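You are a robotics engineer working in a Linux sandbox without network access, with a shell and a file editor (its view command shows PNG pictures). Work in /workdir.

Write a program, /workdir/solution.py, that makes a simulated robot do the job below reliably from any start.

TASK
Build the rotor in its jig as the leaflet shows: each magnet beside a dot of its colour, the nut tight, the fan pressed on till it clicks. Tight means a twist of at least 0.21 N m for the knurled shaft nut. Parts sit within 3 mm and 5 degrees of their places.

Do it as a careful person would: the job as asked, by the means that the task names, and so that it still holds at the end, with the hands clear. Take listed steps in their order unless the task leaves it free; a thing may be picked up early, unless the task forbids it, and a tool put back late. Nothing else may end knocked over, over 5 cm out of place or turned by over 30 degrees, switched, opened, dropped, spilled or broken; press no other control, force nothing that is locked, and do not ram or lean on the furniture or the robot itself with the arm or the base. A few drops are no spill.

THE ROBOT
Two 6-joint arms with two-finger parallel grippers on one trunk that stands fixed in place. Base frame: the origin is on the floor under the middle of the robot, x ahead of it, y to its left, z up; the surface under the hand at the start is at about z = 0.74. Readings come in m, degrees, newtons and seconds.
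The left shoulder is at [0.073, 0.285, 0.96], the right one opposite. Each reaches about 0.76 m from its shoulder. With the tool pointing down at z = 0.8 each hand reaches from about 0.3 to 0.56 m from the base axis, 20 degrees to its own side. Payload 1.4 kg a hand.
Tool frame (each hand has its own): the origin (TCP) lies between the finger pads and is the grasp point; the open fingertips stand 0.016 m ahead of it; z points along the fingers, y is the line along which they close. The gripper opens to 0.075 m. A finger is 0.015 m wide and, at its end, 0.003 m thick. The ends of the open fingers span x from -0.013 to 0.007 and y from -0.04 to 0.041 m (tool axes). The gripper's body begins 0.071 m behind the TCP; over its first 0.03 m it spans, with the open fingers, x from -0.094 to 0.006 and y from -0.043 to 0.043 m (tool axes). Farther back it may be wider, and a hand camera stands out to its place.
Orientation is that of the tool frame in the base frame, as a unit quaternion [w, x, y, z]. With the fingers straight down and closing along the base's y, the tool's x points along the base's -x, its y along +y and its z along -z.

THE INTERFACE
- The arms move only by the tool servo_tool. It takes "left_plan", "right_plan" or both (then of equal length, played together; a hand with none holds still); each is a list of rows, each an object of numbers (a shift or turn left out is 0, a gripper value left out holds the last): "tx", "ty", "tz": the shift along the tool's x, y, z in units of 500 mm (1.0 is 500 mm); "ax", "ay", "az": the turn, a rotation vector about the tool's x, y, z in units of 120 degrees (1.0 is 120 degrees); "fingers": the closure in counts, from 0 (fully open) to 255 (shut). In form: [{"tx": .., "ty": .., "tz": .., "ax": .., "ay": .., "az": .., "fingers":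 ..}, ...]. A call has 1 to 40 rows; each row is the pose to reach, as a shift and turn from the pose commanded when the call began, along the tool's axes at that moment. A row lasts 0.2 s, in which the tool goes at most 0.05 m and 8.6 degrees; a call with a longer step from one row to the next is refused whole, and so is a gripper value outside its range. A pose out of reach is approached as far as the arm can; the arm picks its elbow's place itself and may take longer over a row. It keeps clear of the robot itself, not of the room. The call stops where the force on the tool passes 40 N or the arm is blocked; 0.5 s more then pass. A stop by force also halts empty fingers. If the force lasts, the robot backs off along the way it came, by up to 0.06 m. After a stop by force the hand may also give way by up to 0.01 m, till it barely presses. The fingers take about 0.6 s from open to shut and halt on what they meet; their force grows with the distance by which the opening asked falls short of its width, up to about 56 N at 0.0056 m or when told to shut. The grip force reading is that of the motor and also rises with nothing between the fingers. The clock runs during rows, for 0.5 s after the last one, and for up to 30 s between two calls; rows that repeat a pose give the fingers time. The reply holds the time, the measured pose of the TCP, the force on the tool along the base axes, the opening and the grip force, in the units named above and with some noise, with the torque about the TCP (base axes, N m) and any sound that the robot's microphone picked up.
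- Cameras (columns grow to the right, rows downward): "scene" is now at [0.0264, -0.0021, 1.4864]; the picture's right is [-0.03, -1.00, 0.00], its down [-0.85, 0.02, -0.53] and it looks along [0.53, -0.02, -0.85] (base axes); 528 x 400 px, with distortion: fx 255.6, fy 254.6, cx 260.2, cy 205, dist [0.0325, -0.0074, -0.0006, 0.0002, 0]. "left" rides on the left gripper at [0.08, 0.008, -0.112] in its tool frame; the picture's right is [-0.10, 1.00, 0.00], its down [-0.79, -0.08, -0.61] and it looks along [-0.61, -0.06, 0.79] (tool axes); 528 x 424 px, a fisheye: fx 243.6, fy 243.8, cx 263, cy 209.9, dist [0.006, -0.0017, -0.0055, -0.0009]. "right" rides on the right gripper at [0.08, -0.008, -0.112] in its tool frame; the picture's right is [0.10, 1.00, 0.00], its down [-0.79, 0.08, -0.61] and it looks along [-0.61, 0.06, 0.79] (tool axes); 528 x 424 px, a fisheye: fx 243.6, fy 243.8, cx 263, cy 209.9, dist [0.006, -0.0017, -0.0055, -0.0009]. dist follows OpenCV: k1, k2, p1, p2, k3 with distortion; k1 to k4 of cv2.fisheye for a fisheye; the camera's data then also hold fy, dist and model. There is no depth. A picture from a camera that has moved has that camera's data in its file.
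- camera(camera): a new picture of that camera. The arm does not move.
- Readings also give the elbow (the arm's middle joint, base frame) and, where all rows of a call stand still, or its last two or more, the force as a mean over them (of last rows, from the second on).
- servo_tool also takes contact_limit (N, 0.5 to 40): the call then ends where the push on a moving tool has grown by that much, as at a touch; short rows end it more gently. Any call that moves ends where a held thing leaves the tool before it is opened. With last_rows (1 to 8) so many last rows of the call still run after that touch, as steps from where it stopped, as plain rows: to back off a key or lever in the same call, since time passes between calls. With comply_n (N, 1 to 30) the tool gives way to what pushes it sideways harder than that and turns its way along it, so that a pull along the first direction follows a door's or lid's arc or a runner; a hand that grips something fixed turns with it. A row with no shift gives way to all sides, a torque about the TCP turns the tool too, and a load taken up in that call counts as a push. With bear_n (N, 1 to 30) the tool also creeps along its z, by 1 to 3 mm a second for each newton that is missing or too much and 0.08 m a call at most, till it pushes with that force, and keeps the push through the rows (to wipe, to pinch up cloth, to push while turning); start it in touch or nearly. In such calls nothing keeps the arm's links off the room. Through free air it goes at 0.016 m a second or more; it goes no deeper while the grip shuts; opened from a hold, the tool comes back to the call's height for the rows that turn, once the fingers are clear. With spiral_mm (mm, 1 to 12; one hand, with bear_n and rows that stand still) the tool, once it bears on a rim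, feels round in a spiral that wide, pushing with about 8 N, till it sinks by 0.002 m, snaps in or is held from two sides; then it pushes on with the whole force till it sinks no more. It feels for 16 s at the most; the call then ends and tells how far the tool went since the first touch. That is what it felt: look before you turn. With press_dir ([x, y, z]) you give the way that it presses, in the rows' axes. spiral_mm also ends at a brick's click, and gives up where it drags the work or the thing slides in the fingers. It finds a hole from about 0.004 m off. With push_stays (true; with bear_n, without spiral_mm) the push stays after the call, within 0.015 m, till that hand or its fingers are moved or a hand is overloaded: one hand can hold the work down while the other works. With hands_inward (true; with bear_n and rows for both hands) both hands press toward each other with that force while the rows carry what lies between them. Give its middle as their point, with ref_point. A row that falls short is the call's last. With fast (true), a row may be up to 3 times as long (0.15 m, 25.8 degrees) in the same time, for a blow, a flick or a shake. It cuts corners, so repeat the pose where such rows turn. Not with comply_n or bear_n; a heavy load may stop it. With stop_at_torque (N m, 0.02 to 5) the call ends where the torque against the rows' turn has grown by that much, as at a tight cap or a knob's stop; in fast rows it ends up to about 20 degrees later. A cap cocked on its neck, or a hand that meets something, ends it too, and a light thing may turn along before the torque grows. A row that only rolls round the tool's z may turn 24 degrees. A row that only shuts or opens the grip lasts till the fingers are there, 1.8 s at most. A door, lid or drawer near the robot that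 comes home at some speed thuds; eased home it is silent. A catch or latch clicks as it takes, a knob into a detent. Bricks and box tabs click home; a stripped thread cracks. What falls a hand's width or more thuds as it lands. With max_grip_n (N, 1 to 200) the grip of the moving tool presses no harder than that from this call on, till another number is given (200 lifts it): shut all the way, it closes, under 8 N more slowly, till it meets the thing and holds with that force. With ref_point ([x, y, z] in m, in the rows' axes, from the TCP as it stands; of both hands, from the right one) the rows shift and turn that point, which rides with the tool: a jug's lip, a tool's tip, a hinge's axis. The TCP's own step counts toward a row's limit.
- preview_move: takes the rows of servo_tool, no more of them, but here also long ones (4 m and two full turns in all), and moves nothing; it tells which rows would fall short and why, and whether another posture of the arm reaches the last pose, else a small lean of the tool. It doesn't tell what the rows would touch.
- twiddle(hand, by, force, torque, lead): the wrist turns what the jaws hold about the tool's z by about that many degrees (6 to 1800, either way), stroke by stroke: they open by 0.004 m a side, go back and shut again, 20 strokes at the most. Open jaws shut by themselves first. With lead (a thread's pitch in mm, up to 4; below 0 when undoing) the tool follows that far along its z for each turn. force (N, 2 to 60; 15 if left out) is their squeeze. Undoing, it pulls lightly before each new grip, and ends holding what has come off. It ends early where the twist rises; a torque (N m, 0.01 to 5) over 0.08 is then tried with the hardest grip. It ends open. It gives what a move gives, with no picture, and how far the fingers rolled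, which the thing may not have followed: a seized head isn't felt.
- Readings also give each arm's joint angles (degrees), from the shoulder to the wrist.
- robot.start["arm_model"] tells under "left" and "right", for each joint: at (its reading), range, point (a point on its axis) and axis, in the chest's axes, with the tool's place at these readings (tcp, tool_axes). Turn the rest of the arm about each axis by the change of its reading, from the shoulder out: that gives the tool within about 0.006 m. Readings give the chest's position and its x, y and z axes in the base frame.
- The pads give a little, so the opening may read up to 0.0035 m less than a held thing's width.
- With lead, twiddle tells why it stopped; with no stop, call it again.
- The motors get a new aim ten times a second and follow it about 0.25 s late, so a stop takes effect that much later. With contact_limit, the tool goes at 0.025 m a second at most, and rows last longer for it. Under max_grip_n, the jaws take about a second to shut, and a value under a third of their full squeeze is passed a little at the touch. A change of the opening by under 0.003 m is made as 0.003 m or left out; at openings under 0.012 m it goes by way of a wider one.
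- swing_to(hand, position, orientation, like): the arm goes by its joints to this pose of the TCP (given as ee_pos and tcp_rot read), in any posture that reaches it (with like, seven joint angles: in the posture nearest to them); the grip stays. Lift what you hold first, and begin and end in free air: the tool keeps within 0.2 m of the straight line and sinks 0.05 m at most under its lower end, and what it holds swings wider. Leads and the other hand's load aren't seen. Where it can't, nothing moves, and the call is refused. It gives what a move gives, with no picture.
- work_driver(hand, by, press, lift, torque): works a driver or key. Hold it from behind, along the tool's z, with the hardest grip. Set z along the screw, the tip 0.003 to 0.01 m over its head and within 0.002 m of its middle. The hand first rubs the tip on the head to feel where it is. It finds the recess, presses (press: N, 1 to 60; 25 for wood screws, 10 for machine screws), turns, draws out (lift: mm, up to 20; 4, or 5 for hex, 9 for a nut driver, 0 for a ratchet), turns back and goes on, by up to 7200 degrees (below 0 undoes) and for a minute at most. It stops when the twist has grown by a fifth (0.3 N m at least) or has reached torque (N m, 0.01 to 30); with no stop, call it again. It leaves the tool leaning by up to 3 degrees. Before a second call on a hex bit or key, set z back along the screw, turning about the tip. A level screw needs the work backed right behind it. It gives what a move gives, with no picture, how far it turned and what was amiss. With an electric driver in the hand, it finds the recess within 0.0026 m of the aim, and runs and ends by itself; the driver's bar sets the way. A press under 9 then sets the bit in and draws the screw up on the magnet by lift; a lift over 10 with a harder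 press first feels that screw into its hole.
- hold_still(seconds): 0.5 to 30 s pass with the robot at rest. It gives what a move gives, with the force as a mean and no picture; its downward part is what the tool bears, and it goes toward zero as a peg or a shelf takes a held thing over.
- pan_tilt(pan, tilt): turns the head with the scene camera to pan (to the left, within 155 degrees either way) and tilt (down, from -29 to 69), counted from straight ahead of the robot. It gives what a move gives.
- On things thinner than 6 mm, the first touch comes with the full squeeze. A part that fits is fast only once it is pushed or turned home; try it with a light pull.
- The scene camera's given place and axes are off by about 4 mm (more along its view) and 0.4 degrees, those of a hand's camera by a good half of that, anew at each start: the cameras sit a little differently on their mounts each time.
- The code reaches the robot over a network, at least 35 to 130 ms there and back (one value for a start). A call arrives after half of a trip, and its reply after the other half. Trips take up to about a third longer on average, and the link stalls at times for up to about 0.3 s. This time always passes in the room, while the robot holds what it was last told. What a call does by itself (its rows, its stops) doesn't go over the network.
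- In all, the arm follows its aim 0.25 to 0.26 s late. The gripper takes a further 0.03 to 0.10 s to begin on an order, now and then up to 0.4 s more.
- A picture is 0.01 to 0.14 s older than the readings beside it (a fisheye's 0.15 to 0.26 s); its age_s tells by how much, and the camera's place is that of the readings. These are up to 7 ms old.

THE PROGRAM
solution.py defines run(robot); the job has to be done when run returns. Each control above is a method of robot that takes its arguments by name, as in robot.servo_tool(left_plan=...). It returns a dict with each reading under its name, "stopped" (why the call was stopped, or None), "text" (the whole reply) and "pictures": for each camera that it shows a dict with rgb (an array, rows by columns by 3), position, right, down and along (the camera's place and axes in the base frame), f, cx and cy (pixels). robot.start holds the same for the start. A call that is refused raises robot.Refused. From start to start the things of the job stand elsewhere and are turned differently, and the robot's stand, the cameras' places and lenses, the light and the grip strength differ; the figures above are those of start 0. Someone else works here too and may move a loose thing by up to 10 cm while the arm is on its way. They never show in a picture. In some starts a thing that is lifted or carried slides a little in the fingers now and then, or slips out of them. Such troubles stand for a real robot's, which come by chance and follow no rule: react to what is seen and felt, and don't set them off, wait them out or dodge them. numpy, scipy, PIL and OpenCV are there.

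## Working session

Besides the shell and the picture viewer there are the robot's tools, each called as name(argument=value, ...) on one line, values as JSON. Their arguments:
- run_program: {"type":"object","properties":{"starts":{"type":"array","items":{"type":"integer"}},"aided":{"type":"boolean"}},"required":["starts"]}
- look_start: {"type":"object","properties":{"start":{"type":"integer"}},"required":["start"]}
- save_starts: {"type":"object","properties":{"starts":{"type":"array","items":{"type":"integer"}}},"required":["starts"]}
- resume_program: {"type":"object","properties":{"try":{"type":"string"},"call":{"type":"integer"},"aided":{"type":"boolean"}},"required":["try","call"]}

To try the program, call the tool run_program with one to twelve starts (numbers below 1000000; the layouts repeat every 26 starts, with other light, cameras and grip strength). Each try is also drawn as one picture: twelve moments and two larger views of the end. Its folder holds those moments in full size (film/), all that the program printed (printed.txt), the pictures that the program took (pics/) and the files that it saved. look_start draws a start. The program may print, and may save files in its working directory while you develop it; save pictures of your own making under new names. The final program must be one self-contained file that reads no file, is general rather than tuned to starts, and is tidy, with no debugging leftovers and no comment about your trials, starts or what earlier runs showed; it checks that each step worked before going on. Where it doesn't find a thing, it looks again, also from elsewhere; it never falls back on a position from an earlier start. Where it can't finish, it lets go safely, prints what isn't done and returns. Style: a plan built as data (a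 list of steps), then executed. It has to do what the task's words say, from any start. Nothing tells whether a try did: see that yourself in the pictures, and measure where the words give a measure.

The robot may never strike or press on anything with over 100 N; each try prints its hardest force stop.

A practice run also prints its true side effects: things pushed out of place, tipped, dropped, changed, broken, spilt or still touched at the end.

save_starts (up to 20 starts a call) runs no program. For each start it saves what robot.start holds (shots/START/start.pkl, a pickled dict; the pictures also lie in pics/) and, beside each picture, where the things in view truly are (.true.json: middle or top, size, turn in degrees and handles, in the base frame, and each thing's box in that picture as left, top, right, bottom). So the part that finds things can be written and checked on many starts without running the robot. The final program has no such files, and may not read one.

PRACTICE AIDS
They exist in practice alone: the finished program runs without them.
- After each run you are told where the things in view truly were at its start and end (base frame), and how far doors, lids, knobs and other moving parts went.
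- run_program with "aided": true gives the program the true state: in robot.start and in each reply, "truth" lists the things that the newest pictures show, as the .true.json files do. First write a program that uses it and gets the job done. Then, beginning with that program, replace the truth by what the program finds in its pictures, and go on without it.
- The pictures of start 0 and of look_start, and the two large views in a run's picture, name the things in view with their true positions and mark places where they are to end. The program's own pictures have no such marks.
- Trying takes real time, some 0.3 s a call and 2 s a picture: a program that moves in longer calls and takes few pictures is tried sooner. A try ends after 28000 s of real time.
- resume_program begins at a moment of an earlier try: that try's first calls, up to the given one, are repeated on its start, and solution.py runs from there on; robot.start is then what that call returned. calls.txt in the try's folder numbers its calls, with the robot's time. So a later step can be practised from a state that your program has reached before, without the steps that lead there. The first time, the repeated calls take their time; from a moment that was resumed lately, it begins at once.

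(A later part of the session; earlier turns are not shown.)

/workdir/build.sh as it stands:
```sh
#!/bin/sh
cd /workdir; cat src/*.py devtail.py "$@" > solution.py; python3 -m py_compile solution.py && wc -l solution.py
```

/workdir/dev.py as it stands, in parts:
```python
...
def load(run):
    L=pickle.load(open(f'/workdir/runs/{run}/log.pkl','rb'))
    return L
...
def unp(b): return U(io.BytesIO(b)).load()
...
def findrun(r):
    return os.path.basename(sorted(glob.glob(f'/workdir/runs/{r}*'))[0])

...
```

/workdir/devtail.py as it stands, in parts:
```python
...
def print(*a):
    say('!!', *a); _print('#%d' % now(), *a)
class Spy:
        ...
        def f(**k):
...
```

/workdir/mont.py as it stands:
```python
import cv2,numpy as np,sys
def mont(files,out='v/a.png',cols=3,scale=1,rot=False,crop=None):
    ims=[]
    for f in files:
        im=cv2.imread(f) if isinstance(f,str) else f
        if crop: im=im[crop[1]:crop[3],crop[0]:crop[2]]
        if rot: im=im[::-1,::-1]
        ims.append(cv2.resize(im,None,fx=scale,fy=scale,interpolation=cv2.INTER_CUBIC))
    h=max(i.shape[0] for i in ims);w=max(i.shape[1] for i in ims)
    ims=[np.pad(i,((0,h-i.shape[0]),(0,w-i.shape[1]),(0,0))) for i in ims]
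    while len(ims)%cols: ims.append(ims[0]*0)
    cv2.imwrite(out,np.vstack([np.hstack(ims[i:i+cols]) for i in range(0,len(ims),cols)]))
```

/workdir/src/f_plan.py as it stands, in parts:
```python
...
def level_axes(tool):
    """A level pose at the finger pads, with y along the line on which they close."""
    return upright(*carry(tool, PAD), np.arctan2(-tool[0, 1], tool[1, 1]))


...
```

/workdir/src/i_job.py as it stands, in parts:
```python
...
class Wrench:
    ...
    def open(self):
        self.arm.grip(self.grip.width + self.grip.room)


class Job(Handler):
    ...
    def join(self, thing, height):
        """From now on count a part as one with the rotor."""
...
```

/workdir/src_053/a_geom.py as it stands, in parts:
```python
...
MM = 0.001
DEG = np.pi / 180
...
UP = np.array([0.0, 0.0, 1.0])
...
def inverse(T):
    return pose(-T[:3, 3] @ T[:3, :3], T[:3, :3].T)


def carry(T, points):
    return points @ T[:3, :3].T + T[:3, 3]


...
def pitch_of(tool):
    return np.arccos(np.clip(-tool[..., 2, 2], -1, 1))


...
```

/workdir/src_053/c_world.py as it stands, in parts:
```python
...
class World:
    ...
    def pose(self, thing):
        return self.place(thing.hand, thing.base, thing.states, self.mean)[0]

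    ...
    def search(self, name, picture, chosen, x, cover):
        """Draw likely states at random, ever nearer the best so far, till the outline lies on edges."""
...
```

```bash
cd /workdir && sed -n 150,327p src/a_geom.py
```

```text
# ---------------------------------------------------------------- shapes, given in mm

COLOURS = {
    "table": (42, 80, 60), "plate": (58, 60, 62), "plate side": (24, 28, 28), "brass": (142, 114, 42),
    "brass side": (62, 52, 14), "white": (215, 210, 200), "hole": (14, 14, 12), "ivory": (192, 184, 166),
    "ivory side": (145, 142, 124), "red": (165, 44, 42), "blue": (46, 66, 140), "iron": (88, 90, 96),
    "iron side": (22, 36, 31), "steel": (115, 119, 122), "steel side": (22, 38, 31), "orange": (175, 70, 30),
    "thread": (98, 103, 106), "chrome": (28, 56, 42), "finger": (50, 48, 46), "purple": (90, 70, 92),
    "brass hole": (34, 22, 2), "paper": (215, 210, 200),
}
COLOUR_INDEX = {name: i for i, name in enumerate(COLOURS)}


def dotted(a, b, step):
    """Points along the line from a to b, with its direction at each."""
    n = int(np.linalg.norm(b - a) / step + 0.6)
    return np.c_[a + np.outer(np.arange(1, n + 1) / (n + 1), b - a), np.tile(unit(b - a), (n, 1))]


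class Drum:
    """An upright cylinder; without a side colour it is a painted disc."""

    def __init__(self, radius, low, high, top, side=None, at=(0, 0), outline=True):
        self.radius, self.low, self.high = radius * MM, low * MM, high * MM
        self.at, self.paint, self.outline = np.array(at) * MM, side is None, outline
        self.top, self.side = COLOUR_INDEX[top], COLOUR_INDEX[side or top]
        self.middle = np.r_[self.at, (self.low + self.high) / 2]
        self.bound = np.hypot(self.radius, (self.high - self.low) / 2)

    def raised(self, height):
        other = copy.copy(self)
        other.low, other.high, other.middle = self.low + height, self.high + height, self.middle + UP * height
        return other

    def hit(self, eye, rays, up):
        """How far each ray goes to meet the body, and the colour there: what faces up has that of the top."""
        a, b = (self.low - eye[2]) / (rays[:, 2] + 1e-12), (self.high - eye[2]) / (rays[:, 2] + 1e-12)
        o, flat = eye[:2] - self.at, (rays[:, :2] ** 2).sum(1) + 1e-12
        middle = -(rays[:, :2] @ o) / flat
        square = middle ** 2 - (o @ o - self.radius ** 2) / flat
        half = np.sqrt(np.maximum(square, 0))
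        near = np.maximum(np.minimum(a, b), middle - half)
        met = (square > 0) & (near > 0) & (near < np.minimum(np.maximum(a, b), middle + half))
        facing = np.where(near > middle - half, -np.sign(rays[:, 2]) * up[2],
                          (o @ up[:2] + near * (rays[:, :2] @ up[:2])) / self.radius)
        return np.where(met, near, np.inf), np.where(facing > 0.5, self.top, self.side)

    def edges(self, eye, step):
        a = np.linspace(0, 2 * np.pi, max(8, int(2 * np.pi * self.radius / step)), endpoint=False)
        rim = self.at + self.radius * np.c_[np.cos(a), np.sin(a)]
        found = [np.c_[rim, 0 * a + z, -np.sin(a), np.cos(a), 0 * a]
                 for z in ([self.high] if self.paint else [self.low, self.high])]
        if not self.paint:
            o = eye[:2] - self.at
            spread = np.arccos(min(1.0, self.radius / np.linalg.norm(o)))
            for angle in np.arctan2(o[1], o[0]) + np.array([spread, -spread]):
                xy = self.at + self.radius * np.array([np.cos(angle), np.sin(angle)])
                found.append(dotted(np.r_[xy, self.low], np.r_[xy, self.high], step))
        return np.vstack(found)

    def distance(self, points):
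        out = np.linalg.norm(points[:, :2] - self.at, axis=1) - self.radius
        over = np.maximum(self.low - points[:, 2], points[:, 2] - self.high)
        return np.hypot(np.maximum(out, 0), np.maximum(over, 0)) + np.minimum(np.maximum(out, over), 0)


class Block:
    """The convex body between two quadrangles; without a side colour it is a painted patch."""

    def __init__(self, corners, top, side=None, outline=True):
        self.corners, self.paint, self.outline = np.array(corners) * MM, side is None, outline
        planes = ConvexHull(self.corners).equations
        self.planes = planes[np.unique(planes.round(6) + 0.0, axis=0, return_index=True)[1]]
        self.top, self.side = COLOUR_INDEX[top], COLOUR_INDEX[side or top]
        self.middle = self.corners.mean(0)
        self.bound = np.linalg.norm(self.corners - self.middle, axis=1).max()

    def raised(self, height):
        other = copy.copy(self)
        other.corners, other.middle = self.corners + UP * height, self.middle + UP * height
        other.planes = np.c_[self.planes[:, :3], self.planes[:, 3] - self.planes[:, 2] * height]
        return other

    def hit(self, eye, rays, up):
        slope = rays @ self.planes[:, :3].T + 1e-12
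        t = -(self.planes[:, :3] @ eye + self.planes[:, 3]) / slope
        entering = np.where(slope < 0, t, -np.inf)
        near = entering.max(1)
        met = (near > 0) & (near < np.where(slope > 0, t, np.inf).min(1))
        facing = (self.planes[:, :3] @ up)[entering.argmax(1)]
        return np.where(met, near, np.inf), np.where(facing > 0.5, self.top, self.side)

    def edges(self, eye, step):
        pairs = [(4 + i, 4 + (i + 1) % 4) for i in range(4)]
        if not self.paint:
            pairs += [(i, (i + 1) % 4) for i in range(4)] + [(i, i + 4) for i in range(4)]
        return np.vstack([dotted(self.corners[a], self.corners[b], step) for a, b in pairs])

    def distance(self, points):
        return (points @ self.planes[:, :3].T + self.planes[:, 3]).max(1)


def box(half, low, high, top, side=None, at=(0, 0), yaw=0.0, outline=True):
    plan = np.array([(1, 1), (-1, 1), (-1, -1), (1, -1)]) * half @ turn(UP * yaw)[:2, :2].T + at
    return Block([(*xy, z) for z in (low, high) for xy in plan], top, side, outline)


def disc(radius, z, colour, at=(0, 0)):
    return Drum(radius, z, z + 0.02, colour, at=at)


def patch(half, z, colour, at, yaw=0.0):
    return box(half, z, z + 0.04, colour, at=at, yaw=yaw)


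def polar(radius, angle):
    return radius * np.array([np.cos(angle), np.sin(angle)])


# ---------------------------------------------------------------- the things; a white mark lies on a thing's -x

KEYED, BORED, MAGNETS = ("shaft", "core"), ("core", "ring", "nut", "fan"), ("red", "blue")
SLOT_RADIUS, DOT_RADIUS = 20.7, 12.6
SLOTS = [np.pi + k * np.pi / 3 for k in range(6)]
POCKETS = [(x, y) for y in (-24, 24) for x in (-47, 0, 47)]
POCKET_FLOOR = 5 * MM


def slot_shape(slot, colour):
    return patch((2.85, 8.55), 32 if colour == "hole" else 32.05, colour, polar(SLOT_RADIUS, SLOTS[slot]), SLOTS[slot])


def core_shapes(dots):
    """The core's body, its six slots, their dots, its bore and its mark."""
    return [Drum(28, 0, 32, "iron", "iron side"), *(slot_shape(slot, "hole") for slot in range(6)),
            *(disc(3.5, 32, colour, polar(DOT_RADIUS, angle)) for angle, colour in zip(SLOTS, dots)),
            disc(6.4, 32, "hole"), patch((1.7, 4), 32, "white", (-7.3, 0))]


def finger_shapes(side):
    """A finger whose pad lies in y = 0, as slices of (z, front x, back x, thickness)."""
    slices = [(15.6, 5.9, -3.7, 2.8), (7.5, 6.5, -12, 4), (-4.5, 7, -20.7, 5.2), (-18.5, 7.6, -29.3, 8.4),
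              (-32.5, 8.2, -46, 14), (-46.5, 8.8, -64, 19), (-60, 10, -94, 27)]
    rings = [[(front, 0, z), (front, side * thick, z), (back, side * thick * 0.6, z), (back, 0, z)]
             for z, front, back, thick in slices]
    return [Block(rings[i + 1] + rings[i], "finger", "finger", outline=i < 4) for i in range(len(rings) - 1)]


SHAPES = {
    "jig": [box((49.8, 60), 0, 10.6, "plate", "plate side"), Drum(21.5, 10.6, 37.5, "brass", "brass side"),
            disc(6.2, 37.5, "brass hole"), patch((7.8, 2.2), 37.5, "white", (-13.2, 0)),
            patch((4.75, 40.7), 10.6, "white", (-37.1, 0))],
    "stand": [box((35, 35), 0, 6.5, "ivory", "ivory side"), Drum(15.7, 6.5, 28, "ivory", "ivory side"),
              disc(6.5, 28, "hole")],
    "holder": [box((72, 42), 0, 4.5, "ivory", "ivory side")]
    + [box((11, 5.5), 4.5, 15, "ivory", "ivory side", at, outline=False) for at in POCKETS],
    "shaft": [Drum(26.7, 32, 36.5, "brass", "brass side"), Drum(6, 0, 32, "steel", "chrome", outline=False),
              Drum(6, 36.5, 73, "steel", "brass", outline=False), Drum(6, 73, 96, "thread", "thread"),
              Drum(4.8, 96, 114, "thread", "chrome"), patch((9.8, 2.05), 36.5, "white", (-16.6, 0))],
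    "core": core_shapes(["red", "blue"] * 3),
    "red": [box((2.5, 8), 0.3, 31.7, "red", "red")],
    "blue": [box((2.5, 8), 0.3, 31.7, "blue", "blue")],
    "ring": [Drum(27, 0, 3.7, "brass", "brass side"), Drum(14, 3.7, 13, "brass", "brass side"),
             disc(6.6, 13, "brass hole")],
    "nut": [Drum(14, 0, 12, "steel", "steel side"), disc(6.2, 12, "hole")],
    "fan": [Drum(27, 0, 15, "orange", "orange")],
    "rotor": [],
    "leaflet": [Block([(x, y, z) for front, z in ((-8, 0), (145, 255))
                       for x, y in ((front, -215), (front, 215), (160, 215), (160, -215))],
                      "paper", "paper", outline=False)],
}
FINGERS = {side: finger_shapes(side) for side in (1, -1)}
PALM = [box((54, 46), -95, -55, "finger", "finger", (-42, 0), outline=False),
        Drum(32, -220, -95, "finger", "finger", (-44, 0), outline=False)]
CAMERA_ARM = [box((14, 21), -136, -106, "finger", "finger", (86, 0)),
              box((44, 9), -128, -114, "finger", "finger", (32, 0))]
```

```bash
cd /workdir && cat > t72.py <<'EOF'
# shaft pecks per run
import glob,re,sys,os
for r in sorted(sum((glob.glob('runs/%s*'%a) for a in sys.argv[1:]),[])):
    try: T=open(r+'/trace.txt').read()
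    except: continue
    m=re.search(r'==== step 1 .*?(==== step 2|$)',T,re.S)
    if not m: continue
    s=m.group(0)
    ways=re.findall(r'way shaft \S+ (\w+) cost \S+ w\d+ pitch (\d+) direct',s)
    F=re.findall(r'feel 33.5 \((.*?)\) -> \[(.*?)\].*?(TRUE.*)?\n',s)
    print(os.path.basename(r),ways,len(F),[ (' '.join(f[1].split())) for f in F[:3]])
EOF
python3 t72.py 04 05 | cut -c1-200
```

```text
040_start5 [('right', '40')] 1 ['0.8 1.4 33.4']
043_start1 [('left', '45')] 1 ['2. -0.7 34.7']
043_start16 [] 0 []
043_start17 [('right', '35')] 1 ['0.8 0.5 33.9']
043_start20 [('right', '50')] 1 ['0.7 1.6 36.5']
043_start21 [('left', '30')] 1 ['1.1 -0.2 34.6']
043_start22 [('left', '45')] 4 ['1.9 0.5 37.1', '2.4 -1.3 38.1', '1.7 0.5 38.8']
043_start23 [('left', '35')] 1 ['-0.2 2. 38.7']
043_start24 [('right', '50')] 1 ['0.6 0.8 37.4']
043_start25 [('left', '60'), ('left', '40')] 2 ['-1.5 2.5 37.7', '0.5 0.1 37.9']
043_start26 [('right', '42')] 1 ['1.8 0.5 35.2']
043_start35 [('left', '35')] 1 ['1.2 -1.3 33.8']
043_start7 [('left', '35')] 1 ['0.8 -0.2 32.8']
045_start0 [('right', '42')] 0 []
045_start10 [('left', '40')] 0 []
045_start13 [] 0 []
045_start16 [('left', '45'), ('left', '50')] 0 []
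045_start18 [('left', '38')] 0 []
045_start19 [] 0 []
045_start2 [('left', '30')] 0 []
045_start22 [('left', '43')] 4 ['1.8 0.6 37.5', '1.6 0.3 37.9', '0.5 -0.2 38.2']
045_start3 [] 0 []
045_start4 [('left', '50')] 0 []
045_start6 [('left', '38')] 0 []
045_start9 [('left', '35')] 1 ['0. -0.4 33.1']
047_start0 [('right', '42'), ('left', '45')] 1 ['1.3 -1.1 33.2']
047_start10 [('left', '40'), ('left', '45')] 4 ['-0.8 -0.6 36.9', '2.2 -0.5 37.1', '-0.7 0.8 37.2']
047_start13 [('left', '45')] 1 ['1.3 0.4 34.6']
047_start16 [('left', '45'), ('right', '60')] 1 ['-0.2 2.5 37.1']
047_start18 [('left', '38'), ('left', '52')] 1 ['-0.2 0.1 31.3']
047_start19 [('left', '45')] 1 ['2.1 -0.8 33.8']
047_start2 [('left', '30')] 0 []
047_start3 [('left', '38')] 1 ['2.2 -0.4 34.1']
047_start4 [('left', '50'), ('left', '50')] 1 ['0.9 0.3 35.7']
047_start6 [('left', '38')] 0 []
048_start52 [('right', '42')] 1 ['1.3 0.4 35.']
048_start54 [('left', '30')] 1 ['0. 0. 34.1']
048_start55 [('left', '40')] 1 ['0.7 -1. 36.3']
048_start56 [('left', '50')] 2 ['1.3 0.4 38.1', '0.2 0. 38.3']
048_start57 [('right', '38')] 1 ['1. 1.5 33.9']
048_start58 [('left', '38')] 1 ['0.6 -0.4 33.9']
048_start60 [('right', '43')] 1 ['0.1 2.4 35.9']
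048_start62 [('left', '40')] 1 ['1.2 1.1 31.']
048_start63 [('left', '30')] 1 ['-0.2 -0.2 34.5']
048_start64 [('left', '33')] 1 ['0.3 0.1 32.1']
048_start66 [('left', '35')] 1 ['1. -0.1 34.4']
048_start67 [('left', '33')] 1 ['0.7 -0.5 35.1']
050_start68 [('left', '45')] 1 ['-0.9 1.4 35.5']
050_start71 [('left', '50')] 1 ['3.9 -0.1 35.']
050_start73 [('left', '30')] 1 ['1.8 -0.4 34.4']
053_start76 [('right', '50')] 1 ['-0.4 1.8 35.']
053_start77 [('left', '60')] 1 ['0.9 0.3 35.8']
053_start78 [('right', '43')] 1 ['1.7 0.7 34.3']
053_start79 [('left', '45')] 1 ['2. -0.8 32.9']
053_start80 [('left', '30')] 1 ['0.3 -0.1 34.4']
053_start81 [('left', '38')] 1 ['-1.1 0.1 37.9']
053_start82 [('left', '50'), ('left', '35')] 10 ['-1.4 -0.1 38.2', '0.9 0.3 38.4', '0.5 1.8 38.8']
053_start83 [('right', '40')] 1 ['0.7 0.7 33.7']
053_start84 [('left', '38')] 1 ['1. -0.2 36.8']
053_start85 [('left', '35')] 1 ['0. 0.1 34.8']
053_start86 [('right', '43')] 4 ['-1. 2.6 36.3', '-1.3 -0.1 37.2', '-0.7 -0.3 37.6']
053_start87 [('left', '35')] 1 ['1.4 -1.2 35.3']
```

```bash
cd /workdir && ./build.sh && awk 'length>120' src/*.py
```

```text
2032 solution.py
```

run_program(starts=[85,86,82,88,89,90,91,92,93,94,95,96], aided=true)

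```text
start 85: the program ran to its end; ended at 1321 s after 873 calls; force stops 0; side effects: none; picture: runs/054_start85/film.png
truly, at the start (base frame, m): collared shaft middle [0.344, 0.137, 0.797], turned -103.0 degrees; slotted core middle [0.413, 0.029, 0.756], turned 6.0 degrees; brass end ring middle [0.511, 0.432, 0.747], turned -93.0 degrees; red magnet middle [0.453, -0.067, 0.761], turned -72.0 degrees; blue magnet middle [0.468, -0.112, 0.761], turned -72.0 degrees; red magnet middle [0.483, -0.156, 0.761], turned -72.0 degrees; blue magnet middle [0.498, -0.052, 0.761], turned -72.0 degrees; red magnet middle [0.513, -0.097, 0.761], turned -72.0 degrees; blue magnet middle [0.528, -0.141, 0.761], turned -72.0 degrees; knurled shaft nut middle [0.667, 0.012, 0.746], turned -144.0 degrees; cooling fan middle [0.656, -0.08, 0.747], turned 173.0 degrees; magnet holder middle [0.491, -0.104, 0.747], turned -72.0 degrees; shaft holder middle [0.655, 0.24, 0.754], turned -90.0 degrees
truly, at the end (base frame, m): collared shaft middle [0.585, 0.1, 0.814], turned -88.0 degrees; slotted core middle [0.585, 0.1, 0.811], turned -87.0 degrees; brass end ring middle [0.585, 0.1, 0.833], turned -166.0 degrees; knurled shaft nut middle [0.585, 0.1, 0.846], turned -134.0 degrees; cooling fan middle [0.585, 0.1, 0.862], turned 161.0 degrees
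#873 done, twist 0.32 t 1321.0

start 86: the program ran to its end; ended at 1221 s after 825 calls; force stops 0; side effects: none; picture: runs/054_start86/film.png
truly, at the start (base frame, m): collared shaft middle [0.605, -0.061, 0.797], turned 102.0 degrees; slotted core middle [0.458, 0.056, 0.756], turned 60.0 degrees; brass end ring middle [0.346, -0.009, 0.747], turned -119.0 degrees; red magnet middle [0.302, -0.135, 0.761], turned -58.0 degrees; blue magnet middle [0.327, -0.175, 0.761], turned -58.0 degrees; red magnet middle [0.352, -0.215, 0.761], turned -58.0 degrees; blue magnet middle [0.343, -0.11, 0.761], turned -58.0 degrees; red magnet middle [0.368, -0.15, 0.761], turned -58.0 degrees; blue magnet middle [0.392, -0.19, 0.761], turned -58.0 degrees; knurled shaft nut middle [0.569, -0.174, 0.746], turned -63.0 degrees; cooling fan middle [0.57, -0.265, 0.747], turned -171.0 degrees; magnet holder middle [0.347, -0.163, 0.747], turned -58.0 degrees; shaft holder middle [0.555, 0.04, 0.754], turned -90.0 degrees
truly, at the end (base frame, m): collared shaft middle [0.485, -0.1, 0.814], turned -89.0 degrees; slotted core middle [0.485, -0.1, 0.811], turned -90.0 degrees; brass end ring middle [0.485, -0.1, 0.833], turned 165.0 degrees; red magnet middle [0.495, -0.083, 0.811], turned -30.0 degrees; blue magnet middle [0.475, -0.083, 0.811], turned 30.0 degrees; red magnet middle [0.465, -0.101, 0.811], turned -90.0 degrees; cooling fan middle [0.485, -0.1, 0.862], turned 173.0 degrees; magnet holder middle [0.35, -0.161, 0.747], turned -58.0 degrees
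#825 done, twist 0.34 t 1220.8

start 82: the program ran to its end; ended at 1241 s after 770 calls; force stops 0; side effects: none; picture: runs/054_start82/film.png
truly, at the start (base frame, m): collared shaft middle [0.659, 0.132, 0.797], turned 21.0 degrees; slotted core middle [0.387, 0.075, 0.756], turned 97.0 degrees; brass end ring middle [0.489, 0.452, 0.747], turned 142.0 degrees; red magnet middle [0.471, -0.055, 0.761], turned -90.0 degrees; blue magnet middle [0.471, -0.102, 0.761], turned -90.0 degrees; red magnet middle [0.472, -0.149, 0.761], turned -90.0 degrees; blue magnet middle [0.519, -0.055, 0.761], turned -90.0 degrees; red magnet middle [0.519, -0.102, 0.761], turned -90.0 degrees; blue magnet middle [0.52, -0.149, 0.761], turned -90.0 degrees; knurled shaft nut middle [0.685, 0.014, 0.746], turned 22.0 degrees; cooling fan middle [0.655, -0.088, 0.747], turned -38.0 degrees; magnet holder middle [0.495, -0.102, 0.747], turned -90.0 degrees; shaft holder middle [0.605, 0.24, 0.754], turned -90.0 degrees
truly, at the end (base frame, m): collared shaft middle [0.535, 0.1, 0.814], turned -89.0 degrees; slotted core middle [0.535, 0.1, 0.811], turned -88.0 degrees; brass end ring middle [0.535, 0.1, 0.833], turned 113.0 degrees; knurled shaft nut middle [0.535, 0.1, 0.846], turned 12.0 degrees; cooling fan middle [0.535, 0.1, 0.862], turned -53.0 degrees
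#770 done, twist 0.38 t 1241.0

start 88: the program ran to its end; ended at 1486 s after 994 calls; force stops 0; side effects: none; picture: runs/054_start88/film.png
truly, at the start (base frame, m): collared shaft middle [0.45, 0.163, 0.797], turned 122.0 degrees; slotted core middle [0.568, 0.435, 0.756], turned -13.0 degrees; brass end ring middle [0.421, 0.278, 0.747], turned 170.0 degrees; red magnet middle [0.432, -0.022, 0.761], turned -60.0 degrees; blue magnet middle [0.456, -0.063, 0.761], turned -60.0 degrees; red magnet middle [0.479, -0.104, 0.761], turned -60.0 degrees; blue magnet middle [0.473, 0.002, 0.761], turned -60.0 degrees; red magnet middle [0.497, -0.039, 0.761], turned -60.0 degrees; blue magnet middle [0.521, -0.079, 0.761], turned -60.0 degrees; knurled shaft nut middle [0.602, 0.024, 0.746], turned -42.0 degrees; cooling fan middle [0.649, -0.064, 0.747], turned 180.0 degrees; magnet holder middle [0.476, -0.051, 0.747], turned -60.0 degrees; shaft holder middle [0.655, 0.29, 0.754], turned -90.0 degrees
truly, at the end (base frame, m): collared shaft middle [0.585, 0.15, 0.814], turned -89.0 degrees; slotted core middle [0.585, 0.15, 0.811], turned -87.0 degrees; brass end ring middle [0.585, 0.149, 0.833], turned -142.0 degrees; knurled shaft nut middle [0.585, 0.15, 0.846], turned -33.0 degrees; cooling fan middle [0.585, 0.15, 0.862], turned -131.0 degrees
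#277 put a magnet into slot 1: the red won't go on
#994 done, twist 0.33 t 1485.6

start 89: the program ran to its end; ended at 1183 s after 764 calls; force stops 0; side effects: none; picture: runs/054_start89/film.png
truly, at the start (base frame, m): collared shaft middle [0.333, 0.143, 0.797], turned -141.0 degrees; slotted core middle [0.598, 0.102, 0.756], turned -64.0 degrees; brass end ring middle [0.539, 0.395, 0.747], turned -18.0 degrees; red magnet middle [0.396, -0.065, 0.761], turned -73.0 degrees; blue magnet middle [0.41, -0.11, 0.761], turned -73.0 degrees; red magnet middle [0.423, -0.155, 0.761], turned -73.0 degrees; blue magnet middle [0.442, -0.051, 0.761], turned -73.0 degrees; red magnet middle [0.456, -0.096, 0.761], turned -73.0 degrees; blue magnet middle [0.469, -0.141, 0.761], turned -73.0 degrees; knurled shaft nut middle [0.573, 0.034, 0.746], turned -93.0 degrees; cooling fan middle [0.601, -0.099, 0.747], turned 5.0 degrees; magnet holder middle [0.433, -0.103, 0.747], turned -73.0 degrees; shaft holder middle [0.555, 0.24, 0.754], turned -90.0 degrees
truly, at the end (base frame, m): collared shaft middle [0.485, 0.1, 0.814], turned -89.0 degrees; slotted core middle [0.485, 0.1, 0.811], turned -87.0 degrees; brass end ring middle [0.485, 0.1, 0.833], turned -15.0 degrees; knurled shaft nut middle [0.485, 0.1, 0.846], turned -99.0 degrees; cooling fan middle [0.485, 0.1, 0.862], turned 6.0 degrees
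#764 done, twist 0.41 t 1183.2

start 90: the program ran to its end; ended at 1258 s after 780 calls; force stops 0; side effects: none; picture: runs/054_start90/film.png
truly, at the start (base frame, m): collared shaft middle [0.458, 0.229, 0.797], turned 162.0 degrees; slotted core middle [0.484, 0.396, 0.756], turned 159.0 degrees; brass end ring middle [0.409, 0.107, 0.747], turned -157.0 degrees; red magnet middle [0.463, -0.111, 0.761], turned -126.0 degrees; red magnet middle [0.53, -0.101, 0.761], turned -126.0 degrees; blue magnet middle [0.502, -0.14, 0.761], turned -126.0 degrees; knurled shaft nut middle [0.633, -0.065, 0.746], turned 47.0 degrees; cooling fan middle [0.656, -0.177, 0.747], turned 172.0 degrees; magnet holder middle [0.51, -0.087, 0.747], turned -126.0 degrees; shaft holder middle [0.605, 0.24, 0.754], turned -90.0 degrees
truly, at the end (base frame, m): collared shaft middle [0.535, 0.1, 0.814], turned -89.0 degrees; slotted core middle [0.535, 0.1, 0.811], turned -89.0 degrees; brass end ring middle [0.535, 0.1, 0.833], turned 160.0 degrees; knurled shaft nut middle [0.535, 0.1, 0.846], turned 25.0 degrees; cooling fan middle [0.535, 0.1, 0.862], turned -166.0 degrees
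#84 slide the core onto the shaft: the core slipped out of the fingers
#780 done, twist 0.38 t 1257.9

start 91: the program ran to its end; ended at 1286 s after 840 calls; force stops 0; side effects: none; picture: runs/054_start91/film.png
truly, at the start (base frame, m): collared shaft middle [0.657, -0.08, 0.797], turned 97.0 degrees; slotted core middle [0.521, 0.259, 0.756], turned 20.0 degrees; brass end ring middle [0.408, 0.067, 0.747], turned -162.0 degrees; red magnet middle [0.427, -0.119, 0.761], turned -66.0 degrees; blue magnet middle [0.446, -0.162, 0.761], turned -66.0 degrees; red magnet middle [0.465, -0.205, 0.761], turned -66.0 degrees; blue magnet middle [0.471, -0.1, 0.761], turned -66.0 degrees; red magnet middle [0.49, -0.143, 0.761], turned -66.0 degrees; blue magnet middle [0.509, -0.186, 0.761], turned -66.0 degrees; knurled shaft nut middle [0.587, -0.117, 0.746], turned 19.0 degrees; cooling fan middle [0.654, -0.225, 0.747], turned 28.0 degrees; magnet holder middle [0.468, -0.152, 0.747], turned -66.0 degrees; shaft holder middle [0.605, 0.14, 0.754], turned -90.0 degrees
truly, at the end (base frame, m): collared shaft middle [0.535, 0.0, 0.814], turned -89.0 degrees; slotted core middle [0.535, 0.0, 0.811], turned -87.0 degrees; brass end ring middle [0.535, 0.0, 0.833], turned 145.0 degrees; knurled shaft nut middle [0.535, 0.0, 0.846], turned 46.0 degrees; cooling fan middle [0.535, 0.0, 0.862], turned 48.0 degrees
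#840 done, twist 0.33 t 1285.5

start 92: the program ran to its end; ended at 1136 s after 726 calls; force stops 0; side effects: none; picture: runs/054_start92/film.png
truly, at the start (base frame, m): collared shaft middle [0.442, 0.261, 0.797], turned 165.0 degrees; slotted core middle [0.387, 0.159, 0.756], turned 140.0 degrees; brass end ring middle [0.486, 0.178, 0.747], turned 172.0 degrees; red magnet middle [0.361, -0.086, 0.761], turned -87.0 degrees; blue magnet middle [0.364, -0.133, 0.761], turned -87.0 degrees; red magnet middle [0.366, -0.18, 0.761], turned -87.0 degrees; blue magnet middle [0.409, -0.084, 0.761], turned -87.0 degrees; red magnet middle [0.412, -0.131, 0.761], turned -87.0 degrees; blue magnet middle [0.414, -0.178, 0.761], turned -87.0 degrees; knurled shaft nut middle [0.598, -0.115, 0.746], turned -171.0 degrees; cooling fan middle [0.529, -0.232, 0.747], turned 121.0 degrees; magnet holder middle [0.388, -0.132, 0.747], turned -87.0 degrees; shaft holder middle [0.605, 0.19, 0.754], turned -90.0 degrees
truly, at the end (base frame, m): collared shaft middle [0.535, 0.05, 0.814], turned -90.0 degrees; slotted core middle [0.535, 0.05, 0.811], turned -90.0 degrees; brass end ring middle [0.535, 0.05, 0.833], turned 155.0 degrees; knurled shaft nut middle [0.535, 0.05, 0.846], turned -178.0 degrees; cooling fan middle [0.535, 0.05, 0.862], turned 120.0 degrees; magnet holder middle [0.388, -0.133, 0.747], turned -87.0 degrees
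#726 done, twist 0.37 t 1135.5

start 93: the program ran to its end; ended at 1181 s after 788 calls; force stops 0; side effects: none; picture: runs/054_start93/film.png
truly, at the start (base frame, m): collared shaft middle [0.503, 0.24, 0.797], turned -69.0 degrees; slotted core middle [0.453, 0.15, 0.756], turned -13.0 degrees; brass end ring middle [0.408, 0.235, 0.747], turned -22.0 degrees; red magnet middle [0.387, -0.062, 0.761], turned -84.0 degrees; blue magnet middle [0.392, -0.108, 0.761], turned -84.0 degrees; red magnet middle [0.397, -0.155, 0.761], turned -84.0 degrees; blue magnet middle [0.435, -0.057, 0.761], turned -84.0 degrees; red magnet middle [0.44, -0.103, 0.761], turned -84.0 degrees; blue magnet middle [0.445, -0.15, 0.761], turned -84.0 degrees; knurled shaft nut middle [0.632, -0.142, 0.746], turned -175.0 degrees; cooling fan middle [0.631, -0.317, 0.747], turned -48.0 degrees; magnet holder middle [0.416, -0.106, 0.747], turned -84.0 degrees; shaft holder middle [0.605, 0.14, 0.754], turned -90.0 degrees
truly, at the end (base frame, m): collared shaft middle [0.535, 0.0, 0.814], turned -89.0 degrees; slotted core middle [0.535, 0.0, 0.811], turned -89.0 degrees; brass end ring middle [0.535, 0.0, 0.833], turned -111.0 degrees; knurled shaft nut middle [0.535, 0.0, 0.846], turned -147.0 degrees; cooling fan middle [0.535, 0.0, 0.862], turned -30.0 degrees
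#419 set the nut on: the nut isn't where it was
#788 done, twist 0.49 t 1181.2

start 94: the program ran to its end; ended at 1711 s after 1163 calls; force stops 0; side effects: none; picture: runs/054_start94/film.png
truly, at the start (base frame, m): collared shaft middle [0.591, 0.272, 0.797], turned 2.0 degrees; slotted core middle [0.363, -0.08, 0.756], turned 60.0 degrees; brass end ring middle [0.452, 0.068, 0.747], turned -72.0 degrees; red magnet middle [0.435, -0.215, 0.761], turned -83.0 degrees; blue magnet middle [0.44, -0.261, 0.761], turned -83.0 degrees; red magnet middle [0.446, -0.308, 0.761], turned -83.0 degrees; blue magnet middle [0.482, -0.209, 0.761], turned -83.0 degrees; red magnet middle [0.488, -0.256, 0.761], turned -83.0 degrees; blue magnet middle [0.493, -0.302, 0.761], turned -83.0 degrees; knurled shaft nut middle [0.721, -0.096, 0.746], turned 56.0 degrees; cooling fan middle [0.649, -0.275, 0.747], turned 6.0 degrees; magnet holder middle [0.464, -0.259, 0.747], turned -83.0 degrees; shaft holder middle [0.605, 0.04, 0.754], turned -90.0 degrees
truly, at the end (base frame, m): collared shaft middle [0.535, -0.1, 0.814], turned -90.0 degrees; slotted core middle [0.535, -0.1, 0.811], turned -91.0 degrees; brass end ring middle [0.535, -0.1, 0.833], turned -130.0 degrees; knurled shaft nut middle [0.535, -0.1, 0.846], turned 146.0 degrees; cooling fan middle [0.535, -0.1, 0.862], turned 20.0 degrees; magnet holder middle [0.466, -0.258, 0.747], turned -84.0 degrees
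#266 put a magnet into slot 2: the blue won't go on
#316 put a magnet into slot 2: the blue slipped out of the fingers
#415 put a magnet into slot 2: the blue slipped out of the fingers
#720 set the nut on: the nut slipped out of the fingers
#1163 done, twist 0.42 t 1711.4

start 95: the program ran to its end; ended at 1528 s after 987 calls; force stops 0; side effects: none; picture: runs/054_start95/film.png
truly, at the start (base frame, m): collared shaft middle [0.338, 0.176, 0.797], turned -56.0 degrees; slotted core middle [0.436, -0.02, 0.756], turned 26.0 degrees; brass end ring middle [0.617, 0.292, 0.747], turned 139.0 degrees; red magnet middle [0.399, -0.159, 0.761], turned -71.0 degrees; blue magnet middle [0.415, -0.203, 0.761], turned -71.0 degrees; red magnet middle [0.43, -0.248, 0.761], turned -71.0 degrees; blue magnet middle [0.445, -0.144, 0.761], turned -71.0 degrees; red magnet middle [0.46, -0.188, 0.761], turned -71.0 degrees; blue magnet middle [0.475, -0.232, 0.761], turned -71.0 degrees; knurled shaft nut middle [0.64, -0.102, 0.746], turned 60.0 degrees; cooling fan middle [0.556, -0.122, 0.747], turned 69.0 degrees; magnet holder middle [0.437, -0.196, 0.747], turned -71.0 degrees; shaft holder middle [0.605, 0.14, 0.754], turned -90.0 degrees
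truly, at the end (base frame, m): collared shaft middle [0.535, 0.0, 0.814], turned -90.0 degrees; slotted core middle [0.535, 0.0, 0.811], turned -90.0 degrees; brass end ring middle [0.535, 0.0, 0.833], turned 138.0 degrees; knurled shaft nut middle [0.535, 0.0, 0.846], turned 65.0 degrees; cooling fan middle [0.535, 0.0, 0.862], turned 42.0 degrees; magnet holder middle [0.443, -0.186, 0.747], turned -74.0 degrees
#37 set the shaft into the jig: the shaft slipped out of the fingers
#404 put a magnet into slot 6: the blue slipped out of the fingers
#429 put a magnet into slot 6: something is in the hand's way
#430 letting go: the arm can't go there
#498 put a magnet into slot 6: the blue slipped out of the fingers
#987 done, twist 0.34 t 1528.2

start 96: the program ran to its end; ended at 1216 s after 783 calls; force stops 0; side effects: none; picture: runs/054_start96/film.png
truly, at the start (base frame, m): collared shaft middle [0.478, 0.069, 0.797], turned 164.0 degrees; slotted core middle [0.434, 0.18, 0.756], turned 143.0 degrees; brass end ring middle [0.329, 0.187, 0.747], turned -15.0 degrees; red magnet middle [0.444, -0.013, 0.761], turned -115.0 degrees; blue magnet middle [0.424, -0.056, 0.761], turned -115.0 degrees; red magnet middle [0.404, -0.098, 0.761], turned -115.0 degrees; blue magnet middle [0.487, -0.033, 0.761], turned -115.0 degrees; red magnet middle [0.467, -0.076, 0.761], turned -115.0 degrees; blue magnet middle [0.447, -0.119, 0.761], turned -115.0 degrees; knurled shaft nut middle [0.692, 0.022, 0.746], turned 146.0 degrees; cooling fan middle [0.612, -0.028, 0.747], turned -14.0 degrees; magnet holder middle [0.446, -0.066, 0.747], turned -115.0 degrees
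truly, at the end (base frame, m): collared shaft middle [0.585, 0.1, 0.814], turned -89.0 degrees; slotted core middle [0.585, 0.1, 0.811], turned -90.0 degrees; brass end ring middle [0.585, 0.099, 0.833], turned -74.0 degrees; knurled shaft nut middle [0.585, 0.1, 0.846], turned 154.0 degrees; cooling fan middle [0.585, 0.1, 0.862], turned 6.0 degrees
#783 done, twist 0.38 t 1215.5
```

```bash
cd /workdir && rm -rf src_054 && cp -r src src_054 && cat tr.sh && ./tr.sh 054_start88 175 300 200 | grep -v "look\|settle"
```

```text
#!/bin/bash
# tr.sh run a b : trace lines between calls a and b
f=$(ls -d runs/$1 runs/$1* 2>/dev/null | head -1)/trace.txt
awk -v a=$2 -v b=$3 '{ if (match($0,/^ #[0-9]+/)) n=substr($0,3,RLENGTH-2)+0; if (n>=a && n<=b) print }' $f | sed -E 's/ M \[[^]]*\]//; s/servo_tool/st/; s/ bias \[[^]]*\]//; s/ \[\]$//; s/  +/ /g' | cut -c1-${4:-190}
 feel 83.0 [-0.43 0. 0. ] -> [-2.1 -0.2 86.4] F [-0.4, -1.1, 10.0] TRUE (563 149 87) tilt 5 yaw 1
 feel 83.0 [0.77 0. 0. ] -> [-0.7 -0.3 86.3] F [0.1, 0.7, 9.9] TRUE (564 149 87) tilt 7 yaw 1
 feel 78.0 (np.float64(-0.42851285976508996), 0, 0) -> [-0.2 -0.4 86.4] F [-2.3, -0.2, 12.6] TRUE (564 149 87) tilt 6 yaw 1
 feel 83.0 [-1.73 0. 0. ] -> [-3.5 1.1 86.7] F [1.0, -0.6, 7.2] TRUE (562 150 87) tilt 7 yaw 1
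 feel 83.0 [-0.43 0.9 0. ] -> [-1.8 0.8 86.5] F [-0.3, -0.8, 9.3] TRUE (563 150 87) tilt 7 yaw 1
 feel 83.0 [-0.43 -0.9 0. ] -> [-1.2 -1.1 86.5] F [-1.5, 0.3, 4.7] TRUE (564 148 87) tilt 6 yaw 1
 feel 83.0 [-3.03 0. 0. ] -> [-5. 0.2 86.8] F [-0.4, 1.1, 8.6] TRUE (560 149 87) tilt 7 yaw 1
 feel 83.0 [1.97 0. 0. ] -> [ 1.8 0.7 86.2] F [0.4, -0.2, 8.3] TRUE (567 150 86) tilt 7 yaw 1
 feel 83.0 [-1.73 0.9 0. ] -> [-2.9 0.3 86.9] F [-0.1, -0.4, 9.1] TRUE (563 149 87) tilt 7 yaw 1
 feel 83.0 [-1.73 -0.9 0. ] -> [-3.5 -0.7 86.9] F [-1.2, 0.2, 8.0] TRUE (562 148 87) tilt 7 yaw 1
!! put a magnet into slot 1: the red won't go on
 feel 2.3 (0, 0, 0) -> [-0.4 -0. 3.7] F [-0.4, 0.7, 1.0] TRUE (396 58 4) tilt 7 yaw -1
 feel -4.0 (0, 0, 0) -> [ 0.1 -0.2 0.1] F [-3.3, 3.3, 12.0] TRUE (396 58 0) tilt 7 yaw -1
 feel -4.0 (0, 0, 0) -> [ 0.6 -0.4 0.3] F [-2.8, 2.3, 12.1] TRUE (396 57 0) tilt 8 yaw -1
 feel -4.0 (0, 0, 0) -> [ 1. -0.6 0.2] F [-3.7, 1.2, 12.0] TRUE (397 57 0) tilt 8 yaw -1
 #292 st l 200 F [-0.2, -0.3, -0.3] w 30.7 g 0.0
 #294 st l 200 F [1.7, -0.5, -0.7] w 74.9 g 0.0
stands out 0 None
stands out 0 None
```

```bash
cd /workdir && ./tr.sh 054_start94 160 450 200 | grep -v "look\|settle"
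```

```text
 feel 83.0 [-0.34 0. 0. ] -> [-1.4 -0.8 85.8] F [0.6, -0.9, 8.2] TRUE (523 -120 87) tilt 5 yaw 60
 feel 83.0 [-0.34 0. 0. ] -> [ 0.1 0.2 85.7] F [-3.4, -2.1, 3.3] TRUE (525 -119 86) tilt 7 yaw 61
 feel 78.0 (np.float64(-0.34066733416740425), 0, 0) -> [ 0.4 0.2 85.7] F [-2.6, -1.3, 12.2] TRUE (525 -119 86) tilt 8 yaw 61
 feel 83.0 [0.86 0. 0. ] -> [-0.3 -1.5 85.8] F [0.2, -0.1, 8.9] TRUE (524 -121 86) tilt 8 yaw 61
 feel 78.0 (np.float64(-0.34066733416740425), 0, 0) -> [ 0. -0.9 85.9] F [-2.3, -1.9, 9.3] TRUE (524 -120 86) tilt 7 yaw 61
 feel 83.0 [-1.64 0. 0. ] -> [-3.7 -3. 86.2] F [0.2, -0.6, 11.2] TRUE (521 -122 86) tilt 9 yaw 61
 feel 83.0 [-0.34 0.9 0. ] -> [-3.5 -0.5 86.2] F [-5.2, -2.0, 6.2] TRUE (522 -119 87) tilt 9 yaw 62
 feel 83.0 [-0.34 -0.9 0. ] -> [-0. -2. 86.3] F [-4.0, -1.6, 5.7] TRUE (525 -121 86) tilt 9 yaw 62
 feel 83.0 [-2.94 0. 0. ] -> [-1.5 -2.6 86.5] F [0.1, -0.9, 8.0] TRUE (523 -121 86) tilt 9 yaw 62
 feel 83.0 [2.06 0. 0. ] -> [-0.2 2.4 86.7] F [-1.6, 0.0, 8.4] TRUE (524 -115 87) tilt 9 yaw 62
 feel 83.0 [-1.64 0.9 0. ] -> [-2.7 -1.4 86.7] F [-1.2, -0.3, 7.7] TRUE (523 -119 87) tilt 9 yaw 62
 feel 83.0 [-1.64 -0.9 0. ] -> [-3.1 -1.9 87.1] F [-1.7, -0.2, 8.3] TRUE (522 -119 86) tilt 10 yaw 62
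!! put a magnet into slot 2: the blue won't go on
 feel 1.7 (0, 0, 0) -> [-0.1 -1.1 1.8] F [-1.2, -0.7, 0.5] TRUE (415 -33 1) tilt 8 yaw 30
 feel -4.0 (0, 0, 0) -> [ 0.1 -1.1 0.4] F [-4.3, -3.0, 11.1] TRUE (416 -33 0) tilt 9 yaw 30
 feel -4.0 (0, 0, 0) -> [ 0.8 -0.4 0.2] F [-3.7, -3.5, 13.2] TRUE (416 -32 0) tilt 11 yaw 30
 #287 st r 200 F [-2.1, -1.6, 1.4] w 30.7 g 0.0
 #289 st r 200 F [1.7, 1.3, -0.6] w 75.0 g 0.0
stands out 1 None
stands out 1 None
located holder (470.3 -255.9 -0.0) tilt 0.0,0.0 yaw -82.9 TRUE (464 -258 0) tilt 0 yaw 7 
magnets ['red', 'blue', 'red', 'blue']
spot blue True (452.1 -15.0 2.5) tilt -49.6,-28.6 yaw 30.0 TRUE (429 -25 0) tilt 90 yaw 30
spot blue True (448.2 -14.2 2.5) tilt -49.3,-29.1 yaw 30.5 TRUE (429 -25 0) tilt 90 yaw 30
examined blue True (448.7 -14.4 2.5) tilt -49.5,-28.9 yaw 30.2 TRUE (429 -25 0) tilt 90 yaw 30
way blue 4.4 right cost 4.4 w16 pitch 40 via (360.0 -270.0 0.0) tilt 0.0,0.0 yaw 0.0
 #306 st r 200 F [2.9, 1.4, 0.8] w 28.3 g 0.1
 #314 st r 50 F [0.5, 0.3, -1.1] w 14.9 g 42.8
attached blue (447.8 -12.8 2.5) tilt -49.4,-29.0 yaw 30.3 TRUE (429 -24 0) tilt 90 yaw 29
 #316 st r F [1.4, 0.0, -1.0] w 6.7 g 0.0 ['stopped in row 3 (right hand): the held thing left the tool; the commanded pose is now the measured one']
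!! put a magnet into slot 2: the blue slipped out of the fingers
 #317 st r 200 F [-0.4, -0.7, -0.4] w 19.1 g 0.0
 #320 st r 200 F [1.0, -0.4, -1.1] w 74.7 g 0.0
stands out 1 None
stands out 1 None
located holder (470.3 -256.1 0.0) tilt 0.0,0.0 yaw -82.9 TRUE (464 -258 0) tilt 0 yaw 7 
magnets ['red', 'blue', 'red', 'blue']
spot blue True (345.1 6.9 2.5) tilt -0.0,57.3 yaw -90.0 TRUE (339 22 0) tilt 90 yaw 88
spot blue True (344.2 8.8 2.5) tilt 1.8,57.3 yaw -91.8 TRUE (339 22 0) tilt 90 yaw 88
examined blue True (344.6 8.6 2.5) tilt 1.7,57.3 yaw -91.7 TRUE (339 22 0) tilt 90 yaw 88
way blue 4.5 left cost 4.5 w16 pitch 40 via (420.0 270.0 0.0) tilt 0.0,0.0 yaw 0.0
 #337 st l 200 F [2.3, -2.8, -0.1] w 28.3 g 0.0
 #344 st l 50 F [-1.7, 0.9, 2.5] w 14.9 g 42.8
attached blue (346.0 8.2 2.5) tilt 1.5,57.3 yaw -91.8 TRUE (341 21 0) tilt 90 yaw 88
 feel 0.9 (0, 0, 0) -> [-0.3 1.7 1.4] F [-2.5, -0.8, 6.1] TRUE (415 266 0) tilt 173 yaw 75
 feel -4.0 (0, 0, 0) -> [0. 3.4 0.6] F [-3.0, -1.2, 8.1] TRUE (416 267 0) tilt 170 yaw 75
 feel -4.0 (0, 0, 0) -> [0. 3.8 0.6] F [-1.9, -1.3, 5.3] TRUE (416 267 0) tilt 170 yaw 75
 #362 st l 200 F [-0.9, 0.3, 0.4] w 27.8 g 0.0
 #364 st l 200 F [2.0, -1.1, -1.0] w 74.5 g 0.1
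spot blue True (421.0 265.2 2.5) tilt 14.4,55.5 yaw -104.5 TRUE (421 277 0) tilt 90 yaw 73
examined blue True (421.8 265.1 2.5) tilt 16.5,54.9 yaw -106.7 TRUE (421 277 0) tilt 90 yaw 73
located blue (421.8 265.1 2.5) tilt 16.5,54.9 yaw -106.7 TRUE (421 277 0) tilt 90 yaw 73 
way blue 23.7 left cost 1.0 w32 pitch 90 via (424.1 134.5 2.5) tilt -14.8,55.3 yaw -75.0
 #371 st l 200 F [0.0, -0.9, 0.3] w 43.7 g 0.1
 #379 st l 50 F [0.6, 0.3, 0.2] w 30.4 g 45.4
attached blue (421.9 264.7 2.5) tilt 16.5,54.9 yaw -106.7 TRUE (421 277 0) tilt 90 yaw 73
 feel 2.3 (0, 0, 0) -> [0.3 0.7 1.7] F [0.5, -0.2, 2.0] TRUE (415 148 2) tilt 90 yaw 105
 #398 st l 200 F [-0.7, -0.1, 2.0] w 44.4 g 0.2
 #400 st l 200 F [2.9, -0.3, -1.4] w 75.0 g 0.2
spot blue True (427.1 134.6 2.5) tilt -15.1,55.3 yaw -74.7 TRUE (418 147 0) tilt 90 yaw 106
examined blue True (427.1 134.9 2.5) tilt -16.1,55.0 yaw -73.7 TRUE (418 147 0) tilt 90 yaw 106
located blue (427.1 134.9 2.5) tilt -16.1,55.0 yaw -73.7 TRUE (418 147 0) tilt 90 yaw 106 
way blue 4.7 left cost 4.7 w16 pitch 40 via (420.0 270.0 0.0) tilt 0.0,0.0 yaw 0.0
 #407 st l 200 F [-1.8, 0.8, -0.8] w 28.3 g 0.1
 #414 st l 50 F [-0.8, -0.4, 1.6] w 14.9 g 42.2
attached blue (428.0 135.0 2.6) tilt -16.1,55.0 yaw -73.7 TRUE (420 147 0) tilt 90 yaw 106
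 #415 st l F [-0.2, 0.1, -1.7] w 0.0 g 0.0 ['stopped in row 6 (left hand): the held thing left the tool; the commanded pose is now the measured one']
!! put a magnet into slot 2: the blue slipped out of the fingers
 #416 st l 200 F [0.5, 0.1, -0.5] w 12.0 g 0.0
stands out 1 None
stands out 1 None
located holder (470.6 -256.3 0.0) tilt -0.0,0.0 yaw -82.7 TRUE (464 -258 0) tilt 0 yaw 7 
magnets ['red', 'blue', 'red', 'blue']
spot blue True (430.4 140.3 2.5) tilt -28.6,49.6 yaw -60.0 TRUE (418 150 0) tilt 90 yaw 110
 #429 st l 200 F [-2.1, -0.9, 0.2] w 75.0 g 0.0
spot blue True (429.1 138.6 2.5) tilt -20.3,53.6 yaw -69.2 TRUE (418 150 0) tilt 90 yaw 110
examined blue True (428.7 138.3 2.5) tilt -19.6,53.8 yaw -70.0 TRUE (418 150 0) tilt 90 yaw 110
way blue 11.9 left cost 11.9 w16 pitch 42 via (420.0 270.0 0.0) tilt 0.0,0.0 yaw 0.0
 #436 st l 200 F [1.6, -1.0, -0.1] w 27.4 g 0.1
 #443 st l 50 F [-1.2, 0.8, 3.7] w 14.9 g 42.9
attached blue (430.8 139.0 2.6) tilt -19.9,53.7 yaw -70.1 TRUE (421 150 0) tilt 90 yaw 109
```

```bash
cd /workdir && cat > t73.py <<'EOF'
# held part: estimated and true tilt at each look
from dev import *
run=findrun(sys.argv[1]);a,b=map(int,sys.argv[2:4])
L=load(run);calls={e[1]:e for e in L if e[0]=='call'}
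first=True
for e in L:
    if e[0]=='mark' and isinstance(e[2],int) and a<=e[2]<=b:
        j=unp(e[3])
        for h,arm in j.arms.items():
            if arm.held:
                T=j.world.pose(arm.held);p=carry(T,UP*16*MM)
                tr=min(calls[e[2]][4]['truth'],key=lambda t:np.linalg.norm(np.array(t['centre'])-p))
                if first: print(tr);first=False
                A=level_axes(arm.tool);up=T[:3,2]@A[:3,:3]
                inhand=carry(inverse(A),p)*1e3
                print(e[2],h[0],'pitch %.1f'%(pitch_of(arm.tool)/DEG),'est lean x %.1f y %.1f'%(up[0]/DEG,up[1]/DEG),'mid',(p*1e3).round(1),'inhand',inhand.round(1),'true',np.array(tr['centre'])*1e3,'tilt',tr['tilt'],'d',((p-tr['centre'])@A[:3,:3]*1e3).round(1),'F',calls[e[2]][4][h+'_force'])
EOF
python3 t73.py 054_start88 160 280
```

```text
{'name': 'red magnet', 'centre': [0.563, 0.152, 0.876], 'size': [0.016, 0.005, 0.032], 'yaw': -88.0, 'tilt': 0, 'foot_top_z': [0.86, 0.892]}Traceback (most recent call last):
  File "/workdir/t73.py", line 16, in <module>
    print(e[2],h[0],'pitch %.1f'%(pitch_of(arm.tool)/DEG),'est lean x %.1f y %.1f'%(up[0]/DEG,up[1]/DEG),'mid',(p*1e3).round(1),'inhand',inhand.round(1),'true',np.array(tr['centre'])*1e3,'tilt',tr['tilt'],'d',((p-tr['centre'])@A[:3,:3]*1e3).round(1),'F',calls[e[2]][4][h+'_force'])
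                                                                                                                                                                                                                                                              ~~~~~~~~~~~~~~^^^^^^^^^^^^
KeyError: 'left_force'
```

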